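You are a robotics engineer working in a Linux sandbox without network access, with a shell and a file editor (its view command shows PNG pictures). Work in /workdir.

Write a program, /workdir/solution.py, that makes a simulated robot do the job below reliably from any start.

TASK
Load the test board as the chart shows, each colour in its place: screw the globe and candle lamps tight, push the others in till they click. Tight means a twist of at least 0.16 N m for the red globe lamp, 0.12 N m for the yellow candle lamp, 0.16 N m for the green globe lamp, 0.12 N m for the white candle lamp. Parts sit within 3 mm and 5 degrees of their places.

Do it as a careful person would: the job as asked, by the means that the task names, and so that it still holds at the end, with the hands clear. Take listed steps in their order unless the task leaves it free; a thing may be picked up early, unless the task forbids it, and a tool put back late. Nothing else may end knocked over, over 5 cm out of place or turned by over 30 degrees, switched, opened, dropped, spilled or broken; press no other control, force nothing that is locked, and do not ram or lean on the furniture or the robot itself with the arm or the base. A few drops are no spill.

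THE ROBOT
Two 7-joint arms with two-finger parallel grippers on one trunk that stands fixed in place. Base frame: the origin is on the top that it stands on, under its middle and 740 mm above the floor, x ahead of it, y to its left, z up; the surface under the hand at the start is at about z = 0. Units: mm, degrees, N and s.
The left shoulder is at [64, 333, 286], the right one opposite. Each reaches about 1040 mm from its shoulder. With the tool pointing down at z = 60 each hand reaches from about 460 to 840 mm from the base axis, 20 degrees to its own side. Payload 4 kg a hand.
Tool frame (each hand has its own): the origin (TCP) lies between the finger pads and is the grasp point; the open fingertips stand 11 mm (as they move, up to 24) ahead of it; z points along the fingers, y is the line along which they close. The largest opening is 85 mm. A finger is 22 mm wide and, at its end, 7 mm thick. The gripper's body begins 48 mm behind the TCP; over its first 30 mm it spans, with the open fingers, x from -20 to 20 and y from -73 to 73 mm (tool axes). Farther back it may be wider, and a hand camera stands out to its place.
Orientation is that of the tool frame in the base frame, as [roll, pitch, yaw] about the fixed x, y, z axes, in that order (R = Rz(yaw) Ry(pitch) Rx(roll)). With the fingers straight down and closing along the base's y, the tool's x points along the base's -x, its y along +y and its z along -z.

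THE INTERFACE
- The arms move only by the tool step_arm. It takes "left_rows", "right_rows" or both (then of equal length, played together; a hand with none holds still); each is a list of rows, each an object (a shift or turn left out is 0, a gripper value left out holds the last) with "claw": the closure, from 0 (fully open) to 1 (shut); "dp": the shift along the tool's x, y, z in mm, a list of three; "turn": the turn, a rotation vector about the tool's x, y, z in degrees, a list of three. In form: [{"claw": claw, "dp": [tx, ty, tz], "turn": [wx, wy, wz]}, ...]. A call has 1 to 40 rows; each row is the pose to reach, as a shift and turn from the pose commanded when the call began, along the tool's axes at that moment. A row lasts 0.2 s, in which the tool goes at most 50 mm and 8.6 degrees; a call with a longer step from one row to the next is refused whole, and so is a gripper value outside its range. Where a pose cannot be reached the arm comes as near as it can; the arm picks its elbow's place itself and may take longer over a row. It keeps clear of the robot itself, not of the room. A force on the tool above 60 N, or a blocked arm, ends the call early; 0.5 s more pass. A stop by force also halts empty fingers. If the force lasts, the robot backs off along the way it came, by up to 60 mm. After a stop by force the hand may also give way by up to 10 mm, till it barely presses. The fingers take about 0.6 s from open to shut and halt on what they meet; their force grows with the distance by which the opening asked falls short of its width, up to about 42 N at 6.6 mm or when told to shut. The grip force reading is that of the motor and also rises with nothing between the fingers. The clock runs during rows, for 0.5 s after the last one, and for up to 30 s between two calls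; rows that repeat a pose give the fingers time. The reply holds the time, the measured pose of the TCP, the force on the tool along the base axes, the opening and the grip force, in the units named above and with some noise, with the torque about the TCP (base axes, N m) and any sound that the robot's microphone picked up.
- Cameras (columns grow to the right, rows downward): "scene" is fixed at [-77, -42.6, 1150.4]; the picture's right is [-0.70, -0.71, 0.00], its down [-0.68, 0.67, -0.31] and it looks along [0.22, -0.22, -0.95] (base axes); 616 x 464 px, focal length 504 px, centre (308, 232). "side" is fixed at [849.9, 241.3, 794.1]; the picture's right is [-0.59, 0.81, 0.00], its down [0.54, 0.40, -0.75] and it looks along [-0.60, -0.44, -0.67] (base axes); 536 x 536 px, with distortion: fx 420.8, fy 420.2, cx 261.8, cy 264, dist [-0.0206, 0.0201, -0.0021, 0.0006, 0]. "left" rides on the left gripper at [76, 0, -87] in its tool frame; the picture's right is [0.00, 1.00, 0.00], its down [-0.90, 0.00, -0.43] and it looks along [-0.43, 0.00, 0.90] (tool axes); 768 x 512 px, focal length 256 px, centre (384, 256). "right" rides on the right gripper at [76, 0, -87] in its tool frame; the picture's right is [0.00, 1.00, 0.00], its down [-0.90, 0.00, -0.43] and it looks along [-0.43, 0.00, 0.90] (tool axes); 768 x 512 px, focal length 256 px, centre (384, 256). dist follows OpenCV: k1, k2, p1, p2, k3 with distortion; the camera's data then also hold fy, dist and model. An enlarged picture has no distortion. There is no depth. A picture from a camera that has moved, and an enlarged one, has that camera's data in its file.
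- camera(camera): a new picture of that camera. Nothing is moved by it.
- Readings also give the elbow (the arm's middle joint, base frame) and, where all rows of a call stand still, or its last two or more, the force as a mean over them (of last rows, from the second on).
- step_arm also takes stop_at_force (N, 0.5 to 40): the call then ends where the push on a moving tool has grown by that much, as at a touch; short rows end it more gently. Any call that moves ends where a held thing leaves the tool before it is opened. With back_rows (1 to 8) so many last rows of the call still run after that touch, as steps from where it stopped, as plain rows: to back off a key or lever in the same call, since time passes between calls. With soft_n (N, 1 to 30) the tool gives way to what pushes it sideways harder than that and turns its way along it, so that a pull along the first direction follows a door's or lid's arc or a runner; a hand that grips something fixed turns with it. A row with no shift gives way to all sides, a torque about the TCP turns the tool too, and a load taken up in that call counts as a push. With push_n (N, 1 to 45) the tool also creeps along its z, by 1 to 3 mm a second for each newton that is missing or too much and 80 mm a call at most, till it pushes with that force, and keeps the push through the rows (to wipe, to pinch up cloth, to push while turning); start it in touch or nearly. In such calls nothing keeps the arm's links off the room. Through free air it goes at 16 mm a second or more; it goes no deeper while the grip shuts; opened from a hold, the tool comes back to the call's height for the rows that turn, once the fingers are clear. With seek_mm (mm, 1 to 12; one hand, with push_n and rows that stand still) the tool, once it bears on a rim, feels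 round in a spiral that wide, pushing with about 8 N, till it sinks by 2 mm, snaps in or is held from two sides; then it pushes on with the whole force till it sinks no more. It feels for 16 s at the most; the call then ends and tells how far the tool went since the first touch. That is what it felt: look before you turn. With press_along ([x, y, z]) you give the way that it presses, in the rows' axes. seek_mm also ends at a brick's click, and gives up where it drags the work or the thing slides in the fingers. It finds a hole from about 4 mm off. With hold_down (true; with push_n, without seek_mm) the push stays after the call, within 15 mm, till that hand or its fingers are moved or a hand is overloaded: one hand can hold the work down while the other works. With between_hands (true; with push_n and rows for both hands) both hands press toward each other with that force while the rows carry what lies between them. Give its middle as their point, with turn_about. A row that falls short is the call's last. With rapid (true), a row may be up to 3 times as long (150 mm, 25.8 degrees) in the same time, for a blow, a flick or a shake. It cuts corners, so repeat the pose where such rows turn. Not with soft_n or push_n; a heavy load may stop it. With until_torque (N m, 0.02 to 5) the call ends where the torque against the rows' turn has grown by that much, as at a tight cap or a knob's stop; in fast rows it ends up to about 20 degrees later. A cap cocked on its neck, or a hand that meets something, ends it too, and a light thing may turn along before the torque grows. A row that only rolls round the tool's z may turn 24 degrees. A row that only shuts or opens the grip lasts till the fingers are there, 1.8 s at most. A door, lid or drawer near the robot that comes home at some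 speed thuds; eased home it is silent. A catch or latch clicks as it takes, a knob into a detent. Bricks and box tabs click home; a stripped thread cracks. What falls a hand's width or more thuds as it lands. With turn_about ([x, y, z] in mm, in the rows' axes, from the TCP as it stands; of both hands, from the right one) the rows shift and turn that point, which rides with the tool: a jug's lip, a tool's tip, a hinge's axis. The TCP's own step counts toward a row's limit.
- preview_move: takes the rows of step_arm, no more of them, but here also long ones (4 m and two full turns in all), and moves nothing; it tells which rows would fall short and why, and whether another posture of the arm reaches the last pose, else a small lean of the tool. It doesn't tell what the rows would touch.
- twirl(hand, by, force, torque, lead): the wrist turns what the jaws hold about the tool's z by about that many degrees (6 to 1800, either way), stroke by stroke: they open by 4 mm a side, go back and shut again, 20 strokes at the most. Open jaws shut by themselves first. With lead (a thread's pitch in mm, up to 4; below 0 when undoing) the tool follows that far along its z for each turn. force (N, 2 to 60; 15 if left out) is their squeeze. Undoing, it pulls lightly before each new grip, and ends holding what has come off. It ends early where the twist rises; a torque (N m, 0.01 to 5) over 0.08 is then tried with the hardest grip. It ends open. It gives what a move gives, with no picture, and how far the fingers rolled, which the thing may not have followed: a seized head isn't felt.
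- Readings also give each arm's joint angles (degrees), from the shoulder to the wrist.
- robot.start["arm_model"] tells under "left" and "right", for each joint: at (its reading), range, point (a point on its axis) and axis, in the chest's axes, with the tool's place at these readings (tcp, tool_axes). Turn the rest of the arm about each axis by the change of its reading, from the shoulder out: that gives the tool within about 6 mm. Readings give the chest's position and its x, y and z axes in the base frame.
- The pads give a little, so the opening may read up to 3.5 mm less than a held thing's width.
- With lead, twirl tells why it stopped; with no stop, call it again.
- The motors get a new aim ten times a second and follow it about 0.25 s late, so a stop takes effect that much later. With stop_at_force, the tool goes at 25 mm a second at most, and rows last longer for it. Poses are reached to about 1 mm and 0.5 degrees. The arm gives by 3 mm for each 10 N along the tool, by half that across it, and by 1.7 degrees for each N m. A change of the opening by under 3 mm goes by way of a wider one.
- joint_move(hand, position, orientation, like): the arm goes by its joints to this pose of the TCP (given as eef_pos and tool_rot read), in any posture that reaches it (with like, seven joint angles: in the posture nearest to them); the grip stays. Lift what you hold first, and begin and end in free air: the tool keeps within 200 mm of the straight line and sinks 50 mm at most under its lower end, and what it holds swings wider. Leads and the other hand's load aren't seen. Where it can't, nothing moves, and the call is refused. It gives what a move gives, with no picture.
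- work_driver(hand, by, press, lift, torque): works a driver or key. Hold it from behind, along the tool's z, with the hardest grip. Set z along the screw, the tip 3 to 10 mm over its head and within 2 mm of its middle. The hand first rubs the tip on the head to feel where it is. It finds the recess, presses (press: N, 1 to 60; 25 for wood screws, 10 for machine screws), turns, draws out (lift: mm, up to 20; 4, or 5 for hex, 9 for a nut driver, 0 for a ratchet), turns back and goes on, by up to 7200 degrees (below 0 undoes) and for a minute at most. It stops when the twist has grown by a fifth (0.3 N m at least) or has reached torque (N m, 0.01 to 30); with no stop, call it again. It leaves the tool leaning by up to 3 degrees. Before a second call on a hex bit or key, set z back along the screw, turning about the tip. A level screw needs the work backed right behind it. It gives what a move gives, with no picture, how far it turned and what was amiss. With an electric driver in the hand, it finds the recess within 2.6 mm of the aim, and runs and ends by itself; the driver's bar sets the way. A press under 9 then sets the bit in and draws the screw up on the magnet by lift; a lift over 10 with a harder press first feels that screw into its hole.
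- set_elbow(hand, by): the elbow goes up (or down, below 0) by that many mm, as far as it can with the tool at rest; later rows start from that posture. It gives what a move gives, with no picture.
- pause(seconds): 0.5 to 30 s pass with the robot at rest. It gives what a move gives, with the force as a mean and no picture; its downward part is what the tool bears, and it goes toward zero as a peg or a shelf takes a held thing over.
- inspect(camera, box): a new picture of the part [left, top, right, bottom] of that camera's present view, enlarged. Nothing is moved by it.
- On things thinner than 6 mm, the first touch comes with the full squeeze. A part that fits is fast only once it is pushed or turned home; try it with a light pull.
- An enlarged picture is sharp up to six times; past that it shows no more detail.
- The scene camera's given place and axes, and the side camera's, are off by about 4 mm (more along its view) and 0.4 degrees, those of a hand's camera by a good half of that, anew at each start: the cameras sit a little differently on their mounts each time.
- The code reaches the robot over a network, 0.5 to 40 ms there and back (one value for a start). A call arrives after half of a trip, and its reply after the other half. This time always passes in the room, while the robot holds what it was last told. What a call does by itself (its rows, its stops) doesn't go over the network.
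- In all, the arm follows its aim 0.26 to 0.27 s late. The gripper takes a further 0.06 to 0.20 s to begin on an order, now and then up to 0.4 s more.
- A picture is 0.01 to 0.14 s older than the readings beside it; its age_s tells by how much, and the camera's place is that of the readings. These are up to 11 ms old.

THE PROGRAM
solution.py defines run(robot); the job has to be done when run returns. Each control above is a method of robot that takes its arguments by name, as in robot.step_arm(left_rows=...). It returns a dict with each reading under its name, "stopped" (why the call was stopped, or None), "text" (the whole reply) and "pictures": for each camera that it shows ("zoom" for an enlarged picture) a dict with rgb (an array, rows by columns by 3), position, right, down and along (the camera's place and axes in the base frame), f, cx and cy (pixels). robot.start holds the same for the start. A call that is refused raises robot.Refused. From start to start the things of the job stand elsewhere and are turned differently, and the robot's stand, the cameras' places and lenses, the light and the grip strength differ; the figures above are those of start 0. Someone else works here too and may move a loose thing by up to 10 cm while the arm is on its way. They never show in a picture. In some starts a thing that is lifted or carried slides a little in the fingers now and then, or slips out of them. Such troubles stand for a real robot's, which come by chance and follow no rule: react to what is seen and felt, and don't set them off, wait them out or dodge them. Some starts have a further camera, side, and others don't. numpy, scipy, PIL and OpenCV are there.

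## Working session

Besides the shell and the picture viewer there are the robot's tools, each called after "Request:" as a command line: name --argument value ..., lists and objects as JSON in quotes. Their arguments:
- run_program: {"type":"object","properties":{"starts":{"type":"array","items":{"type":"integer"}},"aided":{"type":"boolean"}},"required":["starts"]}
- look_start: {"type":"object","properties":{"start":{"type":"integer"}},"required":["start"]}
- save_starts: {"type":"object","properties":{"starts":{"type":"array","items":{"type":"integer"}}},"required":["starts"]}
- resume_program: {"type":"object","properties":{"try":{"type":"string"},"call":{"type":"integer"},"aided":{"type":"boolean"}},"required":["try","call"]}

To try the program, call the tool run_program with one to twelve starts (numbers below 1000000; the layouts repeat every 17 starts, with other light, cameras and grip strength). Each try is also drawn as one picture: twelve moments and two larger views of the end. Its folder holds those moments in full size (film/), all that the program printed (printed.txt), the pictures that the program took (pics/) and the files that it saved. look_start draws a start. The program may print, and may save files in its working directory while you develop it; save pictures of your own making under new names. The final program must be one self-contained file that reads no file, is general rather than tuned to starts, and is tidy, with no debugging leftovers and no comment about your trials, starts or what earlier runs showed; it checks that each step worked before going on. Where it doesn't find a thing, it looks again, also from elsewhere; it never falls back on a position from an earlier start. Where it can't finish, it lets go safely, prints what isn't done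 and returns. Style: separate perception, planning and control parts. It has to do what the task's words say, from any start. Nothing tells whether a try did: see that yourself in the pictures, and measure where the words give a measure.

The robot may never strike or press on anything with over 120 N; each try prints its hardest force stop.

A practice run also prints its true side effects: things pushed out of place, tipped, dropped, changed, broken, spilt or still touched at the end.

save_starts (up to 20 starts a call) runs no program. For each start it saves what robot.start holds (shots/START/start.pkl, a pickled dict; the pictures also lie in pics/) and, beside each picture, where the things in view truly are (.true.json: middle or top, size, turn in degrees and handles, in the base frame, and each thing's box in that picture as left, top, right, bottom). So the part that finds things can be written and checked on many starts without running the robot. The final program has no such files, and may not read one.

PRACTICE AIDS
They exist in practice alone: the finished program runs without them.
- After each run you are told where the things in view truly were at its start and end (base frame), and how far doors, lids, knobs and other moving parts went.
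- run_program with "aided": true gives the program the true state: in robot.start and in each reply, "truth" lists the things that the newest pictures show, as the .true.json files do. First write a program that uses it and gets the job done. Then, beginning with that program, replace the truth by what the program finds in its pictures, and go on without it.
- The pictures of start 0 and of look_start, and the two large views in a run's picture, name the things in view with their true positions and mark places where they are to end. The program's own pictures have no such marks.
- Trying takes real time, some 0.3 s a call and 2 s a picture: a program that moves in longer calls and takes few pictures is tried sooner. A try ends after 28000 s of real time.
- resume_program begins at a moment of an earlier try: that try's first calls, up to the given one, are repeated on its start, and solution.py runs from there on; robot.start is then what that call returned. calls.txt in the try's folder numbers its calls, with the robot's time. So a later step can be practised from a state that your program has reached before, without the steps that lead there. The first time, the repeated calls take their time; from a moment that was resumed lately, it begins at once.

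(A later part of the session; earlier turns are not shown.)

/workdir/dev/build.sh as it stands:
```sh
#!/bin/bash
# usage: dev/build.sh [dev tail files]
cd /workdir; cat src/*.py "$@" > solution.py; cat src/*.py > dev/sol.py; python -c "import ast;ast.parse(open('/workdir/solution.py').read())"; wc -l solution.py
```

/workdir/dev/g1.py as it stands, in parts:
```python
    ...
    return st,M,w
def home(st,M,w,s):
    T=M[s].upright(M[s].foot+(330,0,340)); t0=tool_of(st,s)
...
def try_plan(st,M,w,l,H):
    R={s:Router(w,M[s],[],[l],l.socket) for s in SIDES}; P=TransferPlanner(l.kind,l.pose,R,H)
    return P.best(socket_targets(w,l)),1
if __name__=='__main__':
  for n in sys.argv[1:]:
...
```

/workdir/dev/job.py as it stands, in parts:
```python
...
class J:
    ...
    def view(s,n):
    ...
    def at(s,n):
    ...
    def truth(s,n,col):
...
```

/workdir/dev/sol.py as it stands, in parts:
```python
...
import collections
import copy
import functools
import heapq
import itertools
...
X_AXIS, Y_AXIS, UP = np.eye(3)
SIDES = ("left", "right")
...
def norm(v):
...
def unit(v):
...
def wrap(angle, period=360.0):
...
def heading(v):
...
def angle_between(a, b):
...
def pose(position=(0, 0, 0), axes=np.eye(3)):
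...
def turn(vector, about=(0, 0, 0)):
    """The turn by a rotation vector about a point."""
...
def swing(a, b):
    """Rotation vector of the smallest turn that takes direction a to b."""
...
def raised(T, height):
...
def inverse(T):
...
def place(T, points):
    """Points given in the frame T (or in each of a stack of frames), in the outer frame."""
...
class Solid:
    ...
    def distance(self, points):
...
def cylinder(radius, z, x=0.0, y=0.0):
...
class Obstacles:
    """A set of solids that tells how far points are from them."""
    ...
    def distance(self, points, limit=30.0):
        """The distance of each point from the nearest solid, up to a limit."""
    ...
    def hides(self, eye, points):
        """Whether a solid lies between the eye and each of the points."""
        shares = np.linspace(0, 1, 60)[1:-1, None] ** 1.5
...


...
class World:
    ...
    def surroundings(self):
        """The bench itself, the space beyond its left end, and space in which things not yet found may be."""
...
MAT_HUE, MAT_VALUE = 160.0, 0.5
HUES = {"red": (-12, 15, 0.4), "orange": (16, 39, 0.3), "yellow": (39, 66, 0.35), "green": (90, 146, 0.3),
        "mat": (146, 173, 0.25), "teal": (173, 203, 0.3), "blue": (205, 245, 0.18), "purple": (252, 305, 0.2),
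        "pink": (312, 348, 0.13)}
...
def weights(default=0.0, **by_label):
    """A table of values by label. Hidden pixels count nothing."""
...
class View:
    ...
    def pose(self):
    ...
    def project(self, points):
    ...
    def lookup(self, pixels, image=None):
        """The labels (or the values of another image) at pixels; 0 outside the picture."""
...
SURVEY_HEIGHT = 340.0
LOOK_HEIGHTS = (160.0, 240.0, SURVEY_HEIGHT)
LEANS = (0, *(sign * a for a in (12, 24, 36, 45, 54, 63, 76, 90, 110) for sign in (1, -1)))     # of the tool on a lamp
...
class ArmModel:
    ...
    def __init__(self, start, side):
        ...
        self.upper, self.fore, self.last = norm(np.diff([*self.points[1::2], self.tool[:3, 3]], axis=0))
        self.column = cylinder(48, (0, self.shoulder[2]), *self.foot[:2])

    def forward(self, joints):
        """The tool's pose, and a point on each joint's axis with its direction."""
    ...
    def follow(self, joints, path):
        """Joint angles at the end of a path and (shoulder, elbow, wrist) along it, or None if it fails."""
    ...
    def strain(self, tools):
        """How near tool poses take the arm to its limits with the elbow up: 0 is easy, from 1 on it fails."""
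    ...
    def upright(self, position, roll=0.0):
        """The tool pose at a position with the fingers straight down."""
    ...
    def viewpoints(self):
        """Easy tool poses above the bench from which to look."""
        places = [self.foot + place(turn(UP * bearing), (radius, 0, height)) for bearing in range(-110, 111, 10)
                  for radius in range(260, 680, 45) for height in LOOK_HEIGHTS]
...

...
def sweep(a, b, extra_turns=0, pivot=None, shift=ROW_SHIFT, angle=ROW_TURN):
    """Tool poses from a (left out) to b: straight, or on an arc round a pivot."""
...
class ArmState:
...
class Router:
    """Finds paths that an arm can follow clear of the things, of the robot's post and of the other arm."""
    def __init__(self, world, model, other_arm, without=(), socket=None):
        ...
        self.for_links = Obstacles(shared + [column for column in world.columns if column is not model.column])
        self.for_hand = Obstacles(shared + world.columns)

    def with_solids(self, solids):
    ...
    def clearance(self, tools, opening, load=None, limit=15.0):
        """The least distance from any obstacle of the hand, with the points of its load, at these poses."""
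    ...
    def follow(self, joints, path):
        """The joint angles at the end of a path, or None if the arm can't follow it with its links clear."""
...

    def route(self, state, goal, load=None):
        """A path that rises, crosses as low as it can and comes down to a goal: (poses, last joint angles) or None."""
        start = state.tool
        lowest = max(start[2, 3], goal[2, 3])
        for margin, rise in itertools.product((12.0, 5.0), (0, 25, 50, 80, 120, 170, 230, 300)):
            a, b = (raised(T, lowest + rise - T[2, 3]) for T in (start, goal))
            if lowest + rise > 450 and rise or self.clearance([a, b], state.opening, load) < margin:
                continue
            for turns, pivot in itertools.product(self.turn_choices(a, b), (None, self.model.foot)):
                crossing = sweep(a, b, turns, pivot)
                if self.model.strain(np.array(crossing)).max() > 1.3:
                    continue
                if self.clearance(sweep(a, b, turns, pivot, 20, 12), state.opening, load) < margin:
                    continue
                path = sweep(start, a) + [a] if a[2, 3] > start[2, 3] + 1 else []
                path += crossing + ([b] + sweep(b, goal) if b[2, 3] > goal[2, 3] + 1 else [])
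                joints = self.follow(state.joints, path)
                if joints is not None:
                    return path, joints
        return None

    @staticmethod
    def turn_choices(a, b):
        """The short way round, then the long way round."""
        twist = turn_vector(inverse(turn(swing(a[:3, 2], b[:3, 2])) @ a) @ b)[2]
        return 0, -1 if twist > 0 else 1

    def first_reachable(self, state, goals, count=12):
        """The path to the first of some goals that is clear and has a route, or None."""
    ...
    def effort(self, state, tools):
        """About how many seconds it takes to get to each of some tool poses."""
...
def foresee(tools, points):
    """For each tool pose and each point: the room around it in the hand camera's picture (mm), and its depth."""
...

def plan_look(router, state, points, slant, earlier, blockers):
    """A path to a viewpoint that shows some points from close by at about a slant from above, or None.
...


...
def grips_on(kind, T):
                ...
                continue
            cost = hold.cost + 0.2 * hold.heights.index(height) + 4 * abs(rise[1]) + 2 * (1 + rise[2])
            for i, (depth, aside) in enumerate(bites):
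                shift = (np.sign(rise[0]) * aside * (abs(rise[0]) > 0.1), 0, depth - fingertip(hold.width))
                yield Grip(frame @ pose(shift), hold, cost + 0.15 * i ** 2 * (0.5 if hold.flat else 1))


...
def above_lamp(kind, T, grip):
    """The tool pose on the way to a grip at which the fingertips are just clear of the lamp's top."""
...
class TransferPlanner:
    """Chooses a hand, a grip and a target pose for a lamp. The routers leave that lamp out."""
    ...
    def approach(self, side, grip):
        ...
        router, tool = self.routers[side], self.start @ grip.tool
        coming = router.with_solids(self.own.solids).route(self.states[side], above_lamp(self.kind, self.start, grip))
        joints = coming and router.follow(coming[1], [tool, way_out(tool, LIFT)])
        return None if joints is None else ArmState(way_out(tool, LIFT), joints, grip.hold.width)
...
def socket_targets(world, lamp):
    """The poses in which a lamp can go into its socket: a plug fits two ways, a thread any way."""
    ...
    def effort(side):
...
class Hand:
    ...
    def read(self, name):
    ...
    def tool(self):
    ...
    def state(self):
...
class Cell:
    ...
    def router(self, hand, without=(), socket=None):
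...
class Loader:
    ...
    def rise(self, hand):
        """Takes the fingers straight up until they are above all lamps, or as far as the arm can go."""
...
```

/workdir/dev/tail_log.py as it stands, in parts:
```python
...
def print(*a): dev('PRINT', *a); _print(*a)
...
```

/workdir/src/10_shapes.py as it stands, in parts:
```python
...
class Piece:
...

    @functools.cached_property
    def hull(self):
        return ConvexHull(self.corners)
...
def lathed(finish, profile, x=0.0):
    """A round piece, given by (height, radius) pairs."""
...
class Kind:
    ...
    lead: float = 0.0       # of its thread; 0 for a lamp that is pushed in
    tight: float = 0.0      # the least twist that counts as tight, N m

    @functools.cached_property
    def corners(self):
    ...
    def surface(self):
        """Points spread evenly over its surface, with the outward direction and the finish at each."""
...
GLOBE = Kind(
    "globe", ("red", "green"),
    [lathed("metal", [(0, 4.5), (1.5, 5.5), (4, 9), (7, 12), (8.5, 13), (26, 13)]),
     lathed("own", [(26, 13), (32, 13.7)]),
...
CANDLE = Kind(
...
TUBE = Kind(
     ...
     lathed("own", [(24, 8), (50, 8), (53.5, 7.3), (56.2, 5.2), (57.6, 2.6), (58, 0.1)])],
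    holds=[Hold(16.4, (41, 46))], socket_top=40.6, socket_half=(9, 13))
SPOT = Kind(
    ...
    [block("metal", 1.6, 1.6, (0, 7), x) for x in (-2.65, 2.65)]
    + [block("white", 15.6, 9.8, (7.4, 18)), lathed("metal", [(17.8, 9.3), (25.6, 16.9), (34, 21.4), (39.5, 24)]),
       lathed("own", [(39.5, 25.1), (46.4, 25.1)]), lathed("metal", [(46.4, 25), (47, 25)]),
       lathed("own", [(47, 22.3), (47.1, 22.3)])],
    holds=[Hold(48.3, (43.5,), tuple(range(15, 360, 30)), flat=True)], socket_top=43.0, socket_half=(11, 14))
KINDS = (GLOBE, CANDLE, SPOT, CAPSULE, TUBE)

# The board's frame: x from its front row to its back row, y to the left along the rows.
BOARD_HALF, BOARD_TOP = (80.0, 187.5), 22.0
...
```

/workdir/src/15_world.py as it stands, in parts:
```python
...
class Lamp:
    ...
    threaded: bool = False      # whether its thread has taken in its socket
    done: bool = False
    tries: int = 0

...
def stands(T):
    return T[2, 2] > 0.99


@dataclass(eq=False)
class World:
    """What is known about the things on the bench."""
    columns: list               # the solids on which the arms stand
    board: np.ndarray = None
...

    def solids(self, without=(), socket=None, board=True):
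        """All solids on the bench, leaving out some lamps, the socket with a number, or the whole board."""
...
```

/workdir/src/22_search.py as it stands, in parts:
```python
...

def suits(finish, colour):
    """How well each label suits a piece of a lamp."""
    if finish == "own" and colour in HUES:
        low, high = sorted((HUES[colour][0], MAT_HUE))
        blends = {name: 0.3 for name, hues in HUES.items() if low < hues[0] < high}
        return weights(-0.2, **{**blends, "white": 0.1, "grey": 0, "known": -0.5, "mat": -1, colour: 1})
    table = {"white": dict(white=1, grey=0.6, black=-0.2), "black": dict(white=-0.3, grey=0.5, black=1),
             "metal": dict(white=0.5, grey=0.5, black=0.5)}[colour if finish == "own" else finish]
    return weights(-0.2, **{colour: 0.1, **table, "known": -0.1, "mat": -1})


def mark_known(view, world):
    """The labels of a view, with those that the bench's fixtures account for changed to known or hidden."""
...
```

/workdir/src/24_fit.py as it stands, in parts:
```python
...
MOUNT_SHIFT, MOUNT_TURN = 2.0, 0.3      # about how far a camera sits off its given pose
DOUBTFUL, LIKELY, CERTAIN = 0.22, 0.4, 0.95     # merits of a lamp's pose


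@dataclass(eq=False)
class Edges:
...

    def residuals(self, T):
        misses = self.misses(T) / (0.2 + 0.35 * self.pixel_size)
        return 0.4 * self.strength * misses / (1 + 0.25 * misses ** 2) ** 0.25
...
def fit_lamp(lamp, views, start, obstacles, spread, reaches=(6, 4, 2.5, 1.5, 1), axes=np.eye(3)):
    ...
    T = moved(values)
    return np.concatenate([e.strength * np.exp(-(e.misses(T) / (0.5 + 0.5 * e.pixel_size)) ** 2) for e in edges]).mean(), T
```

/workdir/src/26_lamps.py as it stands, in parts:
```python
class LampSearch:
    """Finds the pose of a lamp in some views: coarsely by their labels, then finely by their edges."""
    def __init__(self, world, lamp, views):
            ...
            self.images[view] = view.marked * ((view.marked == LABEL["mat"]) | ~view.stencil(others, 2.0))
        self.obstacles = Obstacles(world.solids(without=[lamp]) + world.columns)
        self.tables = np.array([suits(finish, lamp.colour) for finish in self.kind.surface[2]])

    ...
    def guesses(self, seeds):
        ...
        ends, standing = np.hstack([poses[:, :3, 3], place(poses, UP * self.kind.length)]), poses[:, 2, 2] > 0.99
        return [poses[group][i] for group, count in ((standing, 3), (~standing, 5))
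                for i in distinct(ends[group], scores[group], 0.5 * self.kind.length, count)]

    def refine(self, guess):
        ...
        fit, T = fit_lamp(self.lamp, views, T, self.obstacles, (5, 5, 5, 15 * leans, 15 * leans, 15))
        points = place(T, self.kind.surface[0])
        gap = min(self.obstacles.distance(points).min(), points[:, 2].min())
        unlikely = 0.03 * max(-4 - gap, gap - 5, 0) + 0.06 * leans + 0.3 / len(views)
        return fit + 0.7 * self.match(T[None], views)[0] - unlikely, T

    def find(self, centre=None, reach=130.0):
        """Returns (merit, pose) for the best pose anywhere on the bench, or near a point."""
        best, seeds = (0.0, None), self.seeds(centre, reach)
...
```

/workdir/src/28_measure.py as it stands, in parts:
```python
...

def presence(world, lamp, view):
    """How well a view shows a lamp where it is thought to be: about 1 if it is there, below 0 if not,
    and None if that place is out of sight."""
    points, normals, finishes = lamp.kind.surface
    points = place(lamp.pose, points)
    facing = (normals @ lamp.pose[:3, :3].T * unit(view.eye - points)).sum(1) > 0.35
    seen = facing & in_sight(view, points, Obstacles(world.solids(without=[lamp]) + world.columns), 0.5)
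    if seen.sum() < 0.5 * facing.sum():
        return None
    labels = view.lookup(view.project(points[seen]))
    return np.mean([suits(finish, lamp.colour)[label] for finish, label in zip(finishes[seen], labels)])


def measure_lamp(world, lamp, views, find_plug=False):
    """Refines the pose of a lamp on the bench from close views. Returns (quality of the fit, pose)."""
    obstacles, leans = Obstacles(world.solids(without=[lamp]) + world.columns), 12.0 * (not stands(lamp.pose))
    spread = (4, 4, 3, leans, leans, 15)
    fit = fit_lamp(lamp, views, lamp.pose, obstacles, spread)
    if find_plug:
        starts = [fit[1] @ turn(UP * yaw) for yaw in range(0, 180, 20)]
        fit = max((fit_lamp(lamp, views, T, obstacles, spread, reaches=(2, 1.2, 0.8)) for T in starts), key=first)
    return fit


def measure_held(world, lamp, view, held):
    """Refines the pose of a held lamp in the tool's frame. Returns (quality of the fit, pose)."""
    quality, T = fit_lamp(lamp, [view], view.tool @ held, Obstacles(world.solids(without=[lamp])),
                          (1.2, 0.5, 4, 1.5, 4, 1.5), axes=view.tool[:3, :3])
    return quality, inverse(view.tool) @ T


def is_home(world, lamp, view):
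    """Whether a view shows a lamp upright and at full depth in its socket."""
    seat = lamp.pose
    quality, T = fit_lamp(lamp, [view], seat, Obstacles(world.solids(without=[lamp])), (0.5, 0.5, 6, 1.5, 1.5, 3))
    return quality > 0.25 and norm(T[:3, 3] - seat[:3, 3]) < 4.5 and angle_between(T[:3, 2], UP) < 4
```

```bash
cd /workdir && python - <<'E'
def sub(p,*pairs):
    s=open(p).read()
    for a,b in pairs:
        assert s.count(a)==1,(p,a,s.count(a)); s=s.replace(a,b)
    open(p,'w').write(s)
open('dev/ed.py','w').write('''def sub(p,*pairs):
    p='/workdir/'+p; s=open(p).read()
    for a,b in pairs:
        assert s.count(a)==1,(p,a,s.count(a)); s=s.replace(a,b)
    open(p,'w').write(s)
def between(p,a,b,new):
    "replace from a (inclusive) up to b (exclusive; None = end)"
    p='/workdir/'+p; s=open(p).read(); assert s.count(a)==1,(p,a,s.count(a)); i=s.index(a); k=len(s) if b is None else s.index(b,i+1)
    open(p,'w').write(s[:i]+new+s[k:])
''')
E
cd dev && python - <<'E'
from ed import *
sub('src/10_shapes.py',
("""    tight: float = 0.0      # the least twist that counts as tight, N m
""","""    tight: float = 0.0      # the least twist that counts as tight, N m
    plug_top: float = 0.0   # of a round lamp whose turn shows only in its plug
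"""),
("""socket_top=40.6, socket_half=(9, 13))""","""socket_top=40.6, socket_half=(9, 13), plug_top=12.0)"""),
("""flat=True)], socket_top=43.0, socket_half=(11, 14))""","""flat=True)],
    socket_top=43.0, socket_half=(11, 14), plug_top=17.0)"""),
("""KINDS = (GLOBE, CANDLE, SPOT, CAPSULE, TUBE)
""","""KINDS = (GLOBE, CANDLE, SPOT, CAPSULE, TUBE)
TWIN = {a: b for kind in KINDS for a, b in (kind.colours, kind.colours[::-1])}     # the other colour of the same kind
"""))
sub('src/15_world.py',
("""    done: bool = False
""","""    felt_home: bool = False     # whether it has clicked in or got tight
    done: bool = False
"""),
("""    return T[2, 2] > 0.99
""","""    return T[2, 2] > 0.99


def straightened(T, about):
    \"\"\"A pose that is nearly upright made exactly so; any other pose as it is.\"\"\"
    return turn(swing(T[:3, 2], UP), place(T, about)) @ T if stands(T) else T
"""),
("""    def solids(self, without=(), socket=None, board=True):""","""    def height_in_socket(self, lamp):
        \"\"\"How far a lamp that stands in its own socket is above its seat; None if it is elsewhere.\"\"\"
        offset = lamp.pose[:3, 3] - self.seat(lamp)[:3, 3]
        inside = norm(offset[:2]) < 5 and lamp.pose[2, 3] < lamp.kind.socket_top - 4 and lamp.pose[2, 2] > 0.97
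        return offset[2] if inside else None

    def solids(self, without=(), socket=None, board=True):"""))
between('src/22_search.py','def suits(','def mark_known','''def suits(finish, colour):
    """How well each label suits a piece of a lamp. Glossy lamps blend their colour with that of the mat."""
    if finish == "own" and colour in HUES:
        low, high = sorted((HUES[colour][0], MAT_HUE))
        table = {name: 0.3 for name, hues in HUES.items() if low < hues[0] < high and colour != "pink"}
        table.update({"white": 0.1, "grey": 0, "known": -0.5, colour: 1})
    else:
        table = {colour: 0.1, "known": -0.1, **NEUTRALS[colour if finish == "own" else finish]}
    return weights(-0.2, **{**table, "mat": -1, **({TWIN[colour]: -0.6} if finish == "own" else {})})


''')
sub('src/22_search.py',("def suits(",'''NEUTRALS = {"white": dict(white=1, grey=0.6, black=-0.2), "black": dict(white=-0.3, grey=0.5, black=1),
            "metal": dict(white=0.5, grey=0.5, black=0.5)}


@functools.lru_cache(maxsize=None)
def suits('''))
sub('src/24_fit.py',
("""    def residuals(self, T):
        misses""","""    def agreement(self, T):
        \"\"\"For each point, from 0 to 1: whether the outline of the model in a pose lies on an edge.\"\"\"
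        return self.strength * np.exp(-(self.misses(T) / (0.5 + 0.5 * self.pixel_size)) ** 2)

    def residuals(self, T):
        misses"""),
("""    return np.concatenate([e.strength * np.exp(-(e.misses(T) / (0.5 + 0.5 * e.pixel_size)) ** 2) for e in edges]).mean(), T
""","""    return np.concatenate([e.agreement(T) for e in edges]).mean(), T


def visible_labels(lamp, T, view, obstacles):
    \"\"\"(finish, label) at points on the side of a lamp that faces a camera; none if half of it is out of sight.\"\"\"
    points, normals, finishes = lamp.kind.surface
    points = place(T, points)
    facing = (normals @ T[:3, :3].T * unit(view.eye - points)).sum(1) > 0.35
    seen = facing & in_sight(view, points, obstacles, 0.5)
    return list(zip(finishes[seen], view.lookup(view.project(points[seen])))) if seen.sum() > 0.5 * facing.sum() else []


def colour_lead(lamp, T, views, obstacles):
    \"\"\"How much better views suit a lamp's own colour than its twin's: from about -1.5 to 1.5.\"\"\"
    lead = suits("own", lamp.colour) - suits("own", TWIN[lamp.colour])
    votes = [lead[label] for view in views for finish, label in visible_labels(lamp, T, view, obstacles) if finish == "own"]
    return sum(votes) / (len(votes) + 5)
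"""))
sub('src/26_lamps.py',
("""        self.obstacles = Obstacles(world.solids(without=[lamp]) + world.columns)
""","""        self.obstacles = obstacles_around(world, lamp)
"""),
("""        return [poses[group][i] for group, count in ((standing, 3), (~standing, 5))
                for i in distinct(ends[group], scores[group], 0.5 * self.kind.length, count)]
""","""        guesses = [poses[group][i] for group, count in ((standing, 3), (~standing, 5))
                   for i in distinct(ends[group], scores[group], 0.5 * self.kind.length, count)]
        seat = raised(self.world.seat(self.lamp), 3)
        return [seat] * bool(norm(seeds - place(seat, self.kind.heart)).min() < 25) + guesses
"""),
("""        points = place(T, self.kind.surface[0])
        gap = min(self.obstacles.distance(points).min(), points[:, 2].min())
        unlikely = 0.03 * max(-4 - gap, gap - 5, 0) + 0.06 * leans + 0.3 / len(views)
        return fit + 0.7 * self.match(T[None], views)[0] - unlikely, T
""","""        points = place(T, self.kind.surface[0])
        gap = min(self.obstacles.distance(points).min(), points[:, 2].min())
        gap *= norm(T[:3, 3] - self.world.seat(self.lamp)[:3, 3]) > 12
        unlikely = 0.03 * max(-4 - gap, gap - 5, 0) + 0.06 * leans + 0.3 / len(views)
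        unlikely += np.clip(0.1 - colour_lead(self.lamp, T, views, self.obstacles), 0, 0.8)
        return fit + 0.7 * self.match(T[None], views)[0] - unlikely, straightened(T, self.kind.heart)
"""),
("class LampSearch:",'''def obstacles_around(world, lamp):
    return Obstacles(world.solids(without=[lamp]) + world.columns)


class LampSearch:'''))
between('src/28_measure.py','def presence(',None,'''def presence(world, lamp, view):
    """How well a view shows a lamp where it is thought to be: about 1 if it is there, below 0 if not,
    and 0 if that place is out of sight."""
    labels = visible_labels(lamp, lamp.pose, view, obstacles_around(world, lamp))
    return np.mean([suits(finish, lamp.colour)[label] for finish, label in labels] or [0.0])


def measure_lamp(world, lamp, views):
    """Refines the pose of a lamp on the bench from close views. Returns (quality of the fit, pose).
    The quality is no better than what the newest view shows."""
    obstacles, leans = obstacles_around(world, lamp), 12.0 * (not stands(lamp.pose))
    roll = 0.0 if lamp.kind.lead else 1.0 if lamp.kind.plug_top else 15.0
    quality, T = fit_lamp(lamp, views, lamp.pose, obstacles, (4, 4, 3, leans, leans, roll), axes=lamp.pose[:3, :3])
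    newest = lamp_edges(views[-1], lamp, T, obstacles, 1.0)
    return min(quality, 1.5 * newest.agreement(T).mean()) if newest else quality, straightened(T, lamp.kind.heart)


def find_plug(lamp, T, views, obstacles):
    """Turns a round lamp about its axis until its plug fits the views. Returns (how clear that is, pose)."""
    def score(S):
        edges = [e for view in views if (e := lamp_edges(view, lamp, S, obstacles, 0.8))]
        return sum((e.agreement(S) - 0.3)[e.points[:, 2] < lamp.kind.plug_top].sum() for e in edges)

    yaws = np.arange(0, 180, 7.5)
    scores = ndimage.gaussian_filter1d([score(T @ turn(UP * yaw)) for yaw in yaws], 0.7, mode="wrap")
    best = yaws[scores.argmax()]
    T = fit_lamp(lamp, views, T @ turn(UP * best), obstacles, (0.3, 0.3, 0.3, 0, 0, 10), (1, 0.8, 0.8), T[:3, :3])[1]
    return scores.max() - scores[np.abs(wrap(yaws - best, 180)) > 25].max(), T


def measure_held(world, lamp, view, held):
    """Refines the pose of a held lamp in the tool's frame. Returns (quality of the fit, pose).
    The lamp is taken to have slid or swung between the pads only if the view clearly says so."""
    obstacles, T, axes = Obstacles(world.solids(without=[lamp])), view.tool @ held, view.tool[:3, :3]
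    best = fit_lamp(lamp, [view], T, obstacles, (0.5, 0.3, 0.5, 0.5, 0.7, 0.7), (1.5, 1, 1), axes)
    ways = [-UP] + [axes[:, 2]] * bool(axes[2, 2] > -0.95)
    starts = [pose(way * slide) @ T for way in ways for slide in (-3, 3, 6, 9, 13)]
    starts += [turn(axes[:, 1] * angle, view.tool[:3, 3]) @ T for angle in (-14, -9, -4, 4, 9, 14)]
    for start in starts:
        quality, S = fit_lamp(lamp, [view], start, obstacles, (0.7, 0.3, 1.0, 0.5, 1.5, 0.7), (2, 1), axes)
        best = max(best, (0.85 * quality - 0.02, S), key=first)
    return best[0], inverse(view.tool) @ best[1]


def stands_there(world, lamp, view):
    """Whether a view shows a lamp in its socket upright and as deep as it is thought to be."""
    quality, T = fit_lamp(lamp, [view], lamp.pose, obstacles_around(world, lamp), (0.5, 0.5, 6, 1.5, 1.5, 3))
    return quality > POOR_FIT and norm(T[:3, 3] - lamp.pose[:3, 3]) < 4.5 and angle_between(T[:3, 2], UP) < 4
''')
sub('src/24_fit.py',("""     # merits of a lamp's pose
""","""     # merits of a lamp's pose
POOR_FIT = 0.16                                 # share of an outline that lies on edges
"""))
E
cd .. && dev/build.sh && cat > dev/h1.py <<'E'
from job import *
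j=J(sys.argv[1]); w=j.w
def err(l,T,t):
    c=l.kind.corners; return f"{place(T,(c.min(0)+c.max(0))/2)-t['centre']} tilt {angle_between(T[:3,2],UP):.1f}/{t['tilt']} dyaw {wrap(heading(T[:3,0])-t['yaw'],180):.1f}"
V=[];cur=None
for l in j.log:
    if l['key']!='zoom': continue
    tag=l['tag'].split(':')
    if tag[0] not in('examine','pick') or l['held']: continue
    c=tag[1]; n=l['n']; t=j.truth(n,'purple' if c=='pink' and sys.argv[1]=='010_start0' else c)
    if tag[0]=='examine' and (cur!=c or V[-1].l['tag'].startswith('pick') or len(V)>=2): V=[]; j.at(n)
    cur=c; V.append(j.view(n)); L=j.L[c]
    if not t or L.pose is None or (len(sys.argv)>2 and c not in sys.argv[2]): continue
    L.pose=straightened(L.pose,L.kind.heart)
    t0=time.time(); q,T=measure_lamp(w,L,V); x=''
    if L.kind.plug_top and tag[0]=='examine': m,T=find_plug(L,T,V,obstacles_around(w,L)); x=f'plug {m:.1f}'
    L.pose=T
    print(n,c,len(V),f'q {q:.2f} p {presence(w,L,V[-1]):.2f} lead {colour_lead(L,T,V,obstacles_around(w,L)):.2f}',err(L,T,t),x,f'{time.time()-t0:.1f}s')
E
cd dev && python h1.py 010_start0
```

```text
2129 solution.py
69 green 1 q 0.32 p 0.76 lead 1.25 [ 0.1 -0.1 -1.1] tilt 0.0/0 dyaw 58.3  0.4s
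91 green 2 q 0.29 p 0.80 lead 1.34 [-0.2 -0.1 -0.8] tilt 0.0/0 dyaw 58.3  0.3s
94 green 3 q 0.28 p 0.89 lead 1.38 [ 0.   0.  -1.1] tilt 0.0/0 dyaw 58.3  0.4s
98 yellow 1 q 0.67 p 0.77 lead 1.06 [-0.6 -0.2  0.2] tilt 0.0/0 dyaw -41.5  0.3s
100 yellow 2 q 0.68 p 0.96 lead 1.26 [-0.7  0.2  0.5] tilt 0.0/0 dyaw -41.5  0.2s
103 yellow 3 q 0.57 p 0.88 lead 1.31 [-0.6  0.1  0.3] tilt 0.0/0 dyaw -41.5  0.4s
145 white 1 q 0.48 p 0.95 lead 1.37 [-0.   0.   0.4] tilt 0.0/0 dyaw 75.7  0.2s
148 white 2 q 0.60 p 0.70 lead 1.17 [0.1 0.  0.1] tilt 0.0/0 dyaw 75.7  0.3s
150 white 3 q 0.61 p 0.58 lead 0.99 [0.2 0.1 0.2] tilt 0.0/0 dyaw 75.7  0.3s
194 blue 1 q 0.58 p 0.54 lead 1.26 [-1.3 -0.6  0.4] tilt 0.0/0 dyaw 0.1 plug 6.3 0.7s
197 blue 2 q 0.57 p 0.55 lead 1.28 [-0.2  0.1 -0.4] tilt 0.0/0 dyaw -0.2 plug 15.0 1.3s
201 blue 3 q 0.57 p 0.42 lead 1.14 [-0.1  0.2 -0.5] tilt 0.0/0 dyaw -0.4  0.5s
204 blue 4 q 0.55 p 0.44 lead 1.10 [ 0.   0.2 -0.6] tilt 0.0/0 dyaw -0.6  0.7s
264 blue 1 q 0.49 p 0.58 lead 1.26 [0.7 4.2 4.2] tilt 72.2/58 dyaw -83.1 plug 0.0 0.7s
267 blue 2 q 0.55 p 0.06 lead 1.26 [-0.2  0.9  0. ] tilt 58.7/58 dyaw 1.4 plug 3.7 1.2s
269 blue 3 q 0.54 p 0.04 lead 1.25 [-0.2  0.7 -0. ] tilt 58.3/58 dyaw 1.1  0.4s
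272 blue 4 q 0.52 p 0.13 lead 1.29 [-0.3  0.6 -0. ] tilt 58.1/58 dyaw 1.0  0.6s
286 pink 1 q 0.39 p -0.15 lead -1.28 [-1.2 -0.8  1.6] tilt 0.0/0 dyaw 0.6 plug 5.2 0.4s
289 pink 2 q 0.47 p -0.19 lead -1.33 [0.1 0.5 0.2] tilt 0.0/0 dyaw -1.4 plug 8.5 0.6s
292 pink 1 q 0.50 p -0.17 lead -1.28 [ 1.2 -0.8  1.7] tilt 0.0/0 dyaw -6.9 plug 2.1 0.4s
295 pink 2 q 0.48 p -0.14 lead -1.36 [ 0.1 -0.1  0.6] tilt 0.0/0 dyaw -1.3 plug 10.1 0.6s
300 pink 1 q 0.49 p -0.14 lead -1.35 [ 0.1 -0.3  0.8] tilt 0.0/0 dyaw -0.5 plug 8.7 0.3s
303 pink 2 q 0.50 p -0.16 lead -1.39 [ 0.3 -0.   0.5] tilt 0.0/0 dyaw -0.9 plug 11.2 0.7s
308 black 1 q 0.84 p 0.77 lead 0.59 [0.8 0.3 0. ] tilt 0.0/0 dyaw 0.1  0.2s
311 black 2 q 0.69 p 0.56 lead 0.73 [ 0.7  0.5 -0.2] tilt 0.0/0 dyaw 0.2  0.4s
314 black 3 q 0.68 p 0.30 lead 0.67 [ 0.7  0.5 -0.3] tilt 0.0/0 dyaw 0.3  0.5s
345 teal 1 q 0.64 p 0.32 lead 0.26 [ 0.3 -0.9 -0.6] tilt 0.0/0 dyaw 0.2  0.2s
347 teal 2 q 0.69 p 0.91 lead 0.78 [ 0.2 -0.6 -0.3] tilt 0.0/0 dyaw 0.0  0.3s
350 teal 3 q 0.67 p 0.79 lead 0.94 [ 0.2 -0.6 -0.3] tilt 0.0/0 dyaw -0.4  0.3s
408 teal 1 q 0.62 p 0.00 lead 0.00 [ 0.4  0.1 -1.8] tilt 0.0/0 dyaw -0.2  0.1s
410 teal 2 q 0.71 p 0.87 lead 1.00 [ 0.3 -0.4 -0.6] tilt 0.0/0 dyaw 0.2  0.2s
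413 teal 3 q 0.71 p 0.73 lead 1.09 [ 0.3 -0.4 -0.7] tilt 0.0/0 dyaw 0.2  0.3s
431 orange 1 q 0.62 p 0.40 lead 1.11 [0.9 0.4 0.7] tilt 0.0/0 dyaw -1.0 plug 6.4 0.5s
434 orange 2 q 0.62 p 0.49 lead 1.34 [-0.2 -0.3 -0.3] tilt 0.0/0 dyaw -0.2 plug 17.9 0.8s
437 orange 3 q 0.59 p 0.52 lead 1.39 [-0.2 -0.1 -0.3] tilt 0.0/0 dyaw -0.2  0.3s
440 orange 4 q 0.60 p 0.58 lead 1.43 [-0.2 -0.1 -0.3] tilt 0.0/0 dyaw -0.2  0.4s
463 orange 1 q 0.57 p 0.05 lead 0.93 [0.5 0.1 1.1] tilt 64.5/64 dyaw 3.0 plug 11.0 0.7s
466 orange 2 q 0.63 p 0.62 lead 1.36 [0.5 0.2 1. ] tilt 64.4/64 dyaw 2.6 plug 12.1 1.1s
468 orange 3 q 0.61 p 0.59 lead 1.46 [0.6 0.3 0.9] tilt 64.4/64 dyaw 2.3  0.5s
471 orange 4 q 0.41 p 0.61 lead 1.49 [-2.3 -1.   1.2] tilt 68.8/64 dyaw 2.3  0.6s
537 red 1 q 0.42 p 0.80 lead 1.09 [-0.8  0.7 -1.2] tilt 0.0/0 dyaw -24.4  0.2s
539 red 2 q 0.44 p 0.91 lead 1.28 [-0.5  0.3 -0.4] tilt 0.0/0 dyaw -24.4  0.2s
542 red 3 q 0.45 p 0.83 lead 1.32 [-0.4  0.2 -0.6] tilt 0.0/0 dyaw -24.4  0.3s
585 green 1 q 0.30 p 0.74 lead 1.24 [ 1.3  0.4 -1.5] tilt 0.0/0 dyaw -82.4  0.2s
588 green 2 q 0.26 p 0.73 lead 1.29 [ 0.4  0.3 -0.7] tilt 0.0/0 dyaw -82.4  0.3s
591 green 3 q 0.31 p 0.78 lead 1.31 [ 0.5  0.1 -0.7] tilt 0.0/0 dyaw -82.4  0.4s
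640 orange 1 q 0.52 p 0.60 lead 1.28 [-8.  -1.7 -4.8] tilt 66.5/64 dyaw -0.9 plug 0.0 0.7s
643 orange 2 q 0.35 p 0.36 lead 1.42 [-0.9 -0.2  0.2] tilt 66.1/64 dyaw -0.6 plug 9.1 1.2s
647 orange 1 q 0.42 p 0.60 lead 1.30 [-11.    0.3  -4.6] tilt 68.8/64 dyaw -25.2 plug 0.0 0.7s
650 orange 2 q 0.21 p -0.53 lead 1.08 [-9.2 -3.  -1.6] tilt 73.0/64 dyaw -25.1 plug 1.9 1.0s
653 orange 3 q 0.33 p 0.56 lead 1.30 [-8.2 -2.5 -0.4] tilt 77.5/64 dyaw -18.9  0.4s
655 orange 4 q 0.34 p 0.56 lead 1.44 [-7.6 -3.6  0.2] tilt 74.7/64 dyaw -20.4  0.4s
669 orange 1 q 0.48 p 0.59 lead 1.30 [-8.3  0.9 -3.2] tilt 69.2/64 dyaw -1.8 plug 0.0 0.5s
672 orange 2 q 0.08 p -0.42 lead 1.08 [-8.   0.2 -2.6] tilt 69.7/64 dyaw -39.6 plug 0.4 0.9s
674 orange 3 q 0.38 p 0.61 lead 1.44 [-2.2 -0.5  0.7] tilt 67.6/64 dyaw -39.5  0.5s
677 orange 4 q 0.60 p 0.55 lead 1.50 [ 0.   0.6 -0.3] tilt 63.1/64 dyaw -45.1  0.6s
692 pink 1 q 0.52 p -0.13 lead -1.17 [ 1.4 -0.2  1.7] tilt 0.0/0 dyaw -1.8 plug 4.3 0.4s
697 pink 2 q 0.52 p -0.13 lead -1.26 [ 2.5 -0.6  2.5] tilt 0.0/0 dyaw -1.5 plug 7.7 0.8s
702 pink 1 q 0.52 p -0.13 lead -1.17 [ 3.  -0.7  2.7] tilt 0.0/0 dyaw -2.4 plug 3.4 0.5s
```

```bash
cd /workdir/dev && python - <<'E'
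from ed import *
sub('src/10_shapes.py',('lathed("metal", [(17.8, 9.3)','lathed("mirror", [(17.8, 9.3)'))
between('src/22_search.py','NEUTRALS = ','def mark_known','''NEUTRALS = {"white": dict(white=1, grey=0.6, black=-0.2), "black": dict(white=-0.3, grey=0.5, black=1),
            "metal": dict(white=0.5, grey=0.5, black=0.5, mat=-0.6), "mirror": dict(white=0.4, grey=0.4, black=0.4, mat=-0.1)}


@functools.lru_cache(maxsize=None)
def suits(finish, colour):
    """How well each label suits a piece of a lamp. Glossy lamps blend their colour with that of the mat."""
    if finish == "own" and colour in HUES:
        low, high = sorted((HUES[colour][0], MAT_HUE))
        table = {name: 0.3 for name, hues in HUES.items() if low < hues[0] < high and colour != "pink"}
        table.update({"white": 0.1, "grey": 0, "known": -0.5, colour: 1})
    else:
        table = {colour: 0.1, "known": -0.1, **NEUTRALS[colour if finish == "own" else finish]}
    return weights(-0.2, **{"mat": -1, **table, **({TWIN[colour]: -0.6} if finish == "own" else {})})


''')
sub('src/40_head.py',("LOOK_HEIGHTS =","PARKING_RADIUS, PARKING_HEIGHT = 250.0, 460.0     # of an idle hand, from its arm's foot\nLOOK_HEIGHTS ="))
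sub('src/41_arm.py',
("""        self.column = cylinder(48, (0, self.shoulder[2]), *self.foot[:2])
""","""        self.column = cylinder(48, (0, self.shoulder[2]), *self.foot[:2])
        self.own_space = cylinder(100, (self.shoulder[2] - 60, 700), *self.foot[:2])     # where its upper arm is
"""),
("""    @functools.cached_property
    def viewpoints(self):""","""    def posture(self, tool):
        \"\"\"Joint angles with the elbow up for an easy tool pose.\"\"\"
        ahead = np.array([0, 10, 0, 90, 0, 80, 0.0])
        return self.follow(ahead, sweep(self.forward(ahead)[0], tool, pivot=self.foot))[0]

    @functools.cached_property
    def viewpoints(self):"""),
("range(-110, 111, 10)","range(-100, 101, 10)"))
sub('src/42_route.py',
("Obstacles(shared + world.columns)","Obstacles(shared + world.columns + [model.own_space])"))
between('src/42_route.py','    def route(','    @staticmethod','''    def route(self, state, goal, load=None):
        """A path that rises, crosses as low as it can and comes down to a goal: (poses, last joint angles) or None.
        Between two high poses it may cross directly."""
        start = state.tool
        low, high = sorted((start[2, 3], goal[2, 3]))
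        levels = [z for rise in (0, 25, 50, 80, 120, 170, 230, 300) if (z := min(high, SURVEY_HEIGHT) + rise) < 450]
        corners = [(start, goal)] * int(low > LOOK_HEIGHTS[0] - 10)
        corners += [(raised(start, z - start[2, 3]), raised(goal, z - goal[2, 3])) for z in levels]
        for margin, (a, b) in itertools.product((12.0, 5.0), corners):
            if self.clearance([a, b], state.opening, load) < margin:
                continue
            for turns, pivot in itertools.product(self.turn_choices(a, b), (None, self.model.foot)):
                crossing = sweep(a, b, turns, pivot)
                if self.model.strain(np.array(crossing)).max() > 1.3:
                    continue
                if self.clearance(sweep(a, b, turns, pivot, 20, 12), state.opening, load) < margin:
                    continue
                path = sweep(start, a) + [a] if abs(a[2, 3] - start[2, 3]) > 1 else []
                path += crossing + ([b] + sweep(b, goal) if abs(b[2, 3] - goal[2, 3]) > 1 else [])
                joints = self.follow(state.joints, path)
                if joints is not None:
                    return path, joints
        return None

''')
between('src/44_looks.py','def plan_look(',None,'''def plan_look(router, state, points, slant, earlier, blockers, details):
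    """A path to a viewpoint that shows some points from close by at about a slant from above, or None. Some details
    should not be hidden. Slanted looks come from other sides than the earlier views; steep ones have the camera
    turned otherwise."""
    tools, centre = router.model.viewpoints, points.mean(0)
    cameras = tools @ HAND_CAMERA
    sight = cameras[:, :3, 3] - centre
    cost = 0.25 * router.effort(state, tools) + norm(sight) / 160 + ((angle_between(sight, UP) - slant) / 12) ** 2
    for view in earlier:
        if slant > 30:
            cost += 2.5 * np.cos(np.radians(heading(sight) - heading(view.eye - centre))) ** 2
        else:
            cost += 4 * np.maximum(cameras[:, :3, 0] @ view.pose[:3, 0], 0)
    cost[foresee(tools, points)[0].min(1) < 20] = np.inf
    best = [i for i in np.argsort(cost)[:300] if cost[i] < np.inf]
    if not best:
        return None
    hidden = blockers.hides(cameras[best, None, :3, 3], details).mean(1)
    return router.first_reachable(state, tools[best][np.argsort(cost[best] + 7 * hidden)])


def plan_parking(world, model):
    """The state in which an idle arm is least in the way: drawn up, and turned outward as far as there is room."""
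    room = Obstacles(world.surroundings())
    for bearing in np.sign(model.foot[1]) * np.arange(60, -11, -10) * (world.board is not None):
        tool = model.upright(model.foot + place(turn(UP * bearing), (PARKING_RADIUS, 0, PARKING_HEIGHT)))
        if room.distance(place(tool, hand_points(round(FULL_OPENING)))).min() > 25:
            break
    return ArmState(tool, model.posture(tool), FULL_OPENING)
''')
sub('src/00_base.py',('"""Whether a solid lies between the eye and each of the points."""','"""Whether a solid lies between an eye (or each of a column of eyes) and each of the points."""'))
sub('src/46_grasps.py',
("""        coming = router.with_solids(self.own.solids).route(self.states[side], above_lamp(self.kind, self.start, grip))
""","""        state = dataclasses.replace(self.states[side], opening=grip.opening)
        coming = router.with_solids(self.own.solids).route(state, above_lamp(self.kind, self.start, grip))
"""),
("""            cost = hold.cost + 0.2 * hold.heights.index(height) + 4 * abs(rise[1]) + 2 * (1 + rise[2])
""","""            cost = hold.cost + 0.2 * hold.heights.index(height) + 4 * abs(rise[1]) + 2 * (1 + rise[2])
            cost += 0.6 * (kind is SPOT and frame[2, 0] >= 0)     # the camera would not see the plug
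"""))
sub('src/00_base.py',("import copy\n","import copy\nimport dataclasses\n"))
E
python - <<'E'
import sys; sys.path.insert(0,'/workdir/dev')
from sol import *
for lean in (12,-12):
    f=pose(UP*43.5)@turn(X_AXIS*180)@turn(Y_AXIS*lean); print(lean,f[2,0],angle_between(place(f,HAND_CAMERA[:3,3])-UP*10,UP))
E
```

```text
12 0.20791169081775934 22.710923073252005
-12 -0.20791169081775934 41.9594051612269
```

```bash
cd /workdir && dev/build.sh && cd dev && python - <<'E'
from ed import *
between('dev/g1.py','def home(','if __name__','''def home(st,M,w,s): return plan_parking(w,M[s])
def routers(M,w,l,H): return {s:Router(w,M[s],M[o].solids(H[o].joints),[l],l.socket) for s,o in (SIDES,SIDES[::-1])}
def try_plan(st,M,w,l,H):
    P=TransferPlanner(l.kind,l.pose,routers(M,w,l,H),H)
    return P.best(socket_targets(w,l)),1
''')
sub('dev/g2.py',("R={s:Router(w,M[s],[],[l],l.socket) for s in SIDES}","R=routers(M,w,l,H)"))
E
cat two.sh; ./two.sh g1.py 0 1 2 3 4 5 6 7 8 9 10 11 12 13 14 15 16
```

```text
2144 solution.py
#!/bin/bash
cd /workdir; dev/build.sh >/dev/null; cd dev; export OMP_NUM_THREADS=1 OPENBLAS_NUM_THREADS=1
s=$1; shift; a=(); b=(); i=0; for x in "$@"; do if ((i%2)); then b+=($x); else a+=($x); fi; i=$((i+1)); done
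python $s "${a[@]}" > ../v/o1.txt 2>&1 & python $s "${b[@]}" > ../v/o2.txt 2>&1; wait; cat ../v/o1.txt ../v/o2.txt
0 by-250 red:r0c0.3 gre:r0c0.4 yel:l0c0.2 whi:r0c0.2 blu:r12c0.5 ora:l12c1.0 pin:r12c0.4 pur:l12c0.7 bla:r0c0.0 tea:r24c0.8 4s
2 by-50 red:r0c0.2 gre:l0c0.3 yel:r0c0.3 whi:FAIL1[  98. -417.    0.] blu:r12c0.4 ora:r12c0.4 pin:l0c0.0 pur:r0c0.1 bla:r0c0.1 tea:l24c1.3 5s
4 by-150 whi*:FAIL1[ 236. -468.   22.] red:r0c0.3 gre:r0c0.2 yel:l0c0.3 blu:r12c0.4 ora:l12c0.6 pin:r0c0.1 pur:l0c0.2 bla:l0c0.2 tea:r12c0.9 4s
6 by-250 red:r0c0.2 gre:r0c0.3 yel:l0c0.3 whi:r0c0.2 blu:r12c0.5 ora:l12c0.9 pin:r12c0.4 pur:l0c0.1 bla:l54c6.3 tea:r24c1.0 4s
8 by250 red:l0c0.3 gre:l0c0.3 yel:l0c0.3 whi:l0c0.2 blu:r12c0.5 ora:l12c0.4 pin:r12c0.5 pur:l12c0.5 bla:l24c0.8 tea:l0c0.2 4s
10 by50 red:l0c0.3 gre:r12c2.1 yel:l0c0.3 whi:l0c0.3 blu:l12c0.5 ora:l24c1.0 pin:r0c0.1 pur:r0c0.2 bla:l12c0.5 tea:r0c0.0 4s
12 by150 red*:r36c3.0 gre:l0c0.2 yel:l0c0.3 whi:l0c0.3 blu:r12c0.5 ora:l12c0.5 pin:r0c0.2 pur:l0c0.1 bla:l12c0.9 tea:l0c0.0 4s
14 by150 red:l0c0.3 gre:r24c2.1 yel:l0c0.3 whi:l0c0.2 bla*:FAIL1[345. 573.   6.] blu:r12c0.4 ora:l12c0.4 pin:r0c0.0 pur:l0c0.0 tea:l0c0.2 5s
16 by0 red:l0c0.2 gre:l0c0.3 yel:r0c0.2 whi:r24c2.2 blu*:r12c8.4 ora:l12c0.4 pin:l0c0.2 pur:r24c1.4 bla:r36c1.5 tea:l0c0.1 6s
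1 by-150 red:r0c0.3 gre:r0c0.3 yel:l0c0.3 whi:r54c4.6 pin*:r54c4.7 blu:r12c0.3 ora:r12c0.4 pur:l0c0.0 bla:l0c0.1 tea:l12c0.5 14s
3 by200 gre*:r45c5.5 red:l0c0.2 yel:l12c1.8 whi:l0c0.3 blu:r12c0.3 ora:l36c1.5 pin:l24c1.0 pur:l24c0.8 bla:r12c0.5 tea:l0c0.1 5s
5 by200 red:l0c0.3 gre:l0c0.3 yel:r0c0.5 whi:r0c0.3 bla*:FAIL1[411. 331.   8.] blu:r12c0.7 ora:l24c0.8 pin:r0c0.2 pur:r0c0.2 tea:l0c0.0 4s
7 by50 red:l0c0.3 gre:r0c0.2 yel:l0c0.3 whi:r0c0.3 blu:l24c1.1 ora:l12c0.4 pin:l0c0.1 pur:r0c0.2 bla:l12c0.4 tea:r0c0.0 5s
9 by-150 red*:r24c2.5 gre:l0c0.2 yel:l0c0.3 whi:r0c0.3 blu:r36c1.6 ora:l12c0.4 pin:r0c0.0 pur:l24c0.9 bla:l0c0.1 tea:r12c1.1 7s
11 by100 red:r0c0.3 gre:l0c0.3 yel:l0c0.4 whi:l0c0.2 tea*:FAIL1[ 218. -106.   22.] blu:l12c0.4 ora:l12c0.5 pin:r0c0.0 pur:l0c0.1 bla:l24c0.8 4s
13 by-50 red:r0c0.3 gre:r24c2.1 yel:l24c2.4 whi:r0c0.3 blu:r12c0.5 ora:l12c0.5 pin:l12c0.5 pur:l0c0.2 bla:l0c0.2 tea:r12c0.4 5s
15 by50 gre*:l54c3.8 red:r12c1.8 yel:l0c0.3 whi:r0c0.3 blu:l12c0.5 ora:r12c0.4 pin:l0c0.2 pur:l24c0.9 bla:l12c0.5 tea:l0c0.1 6s
```

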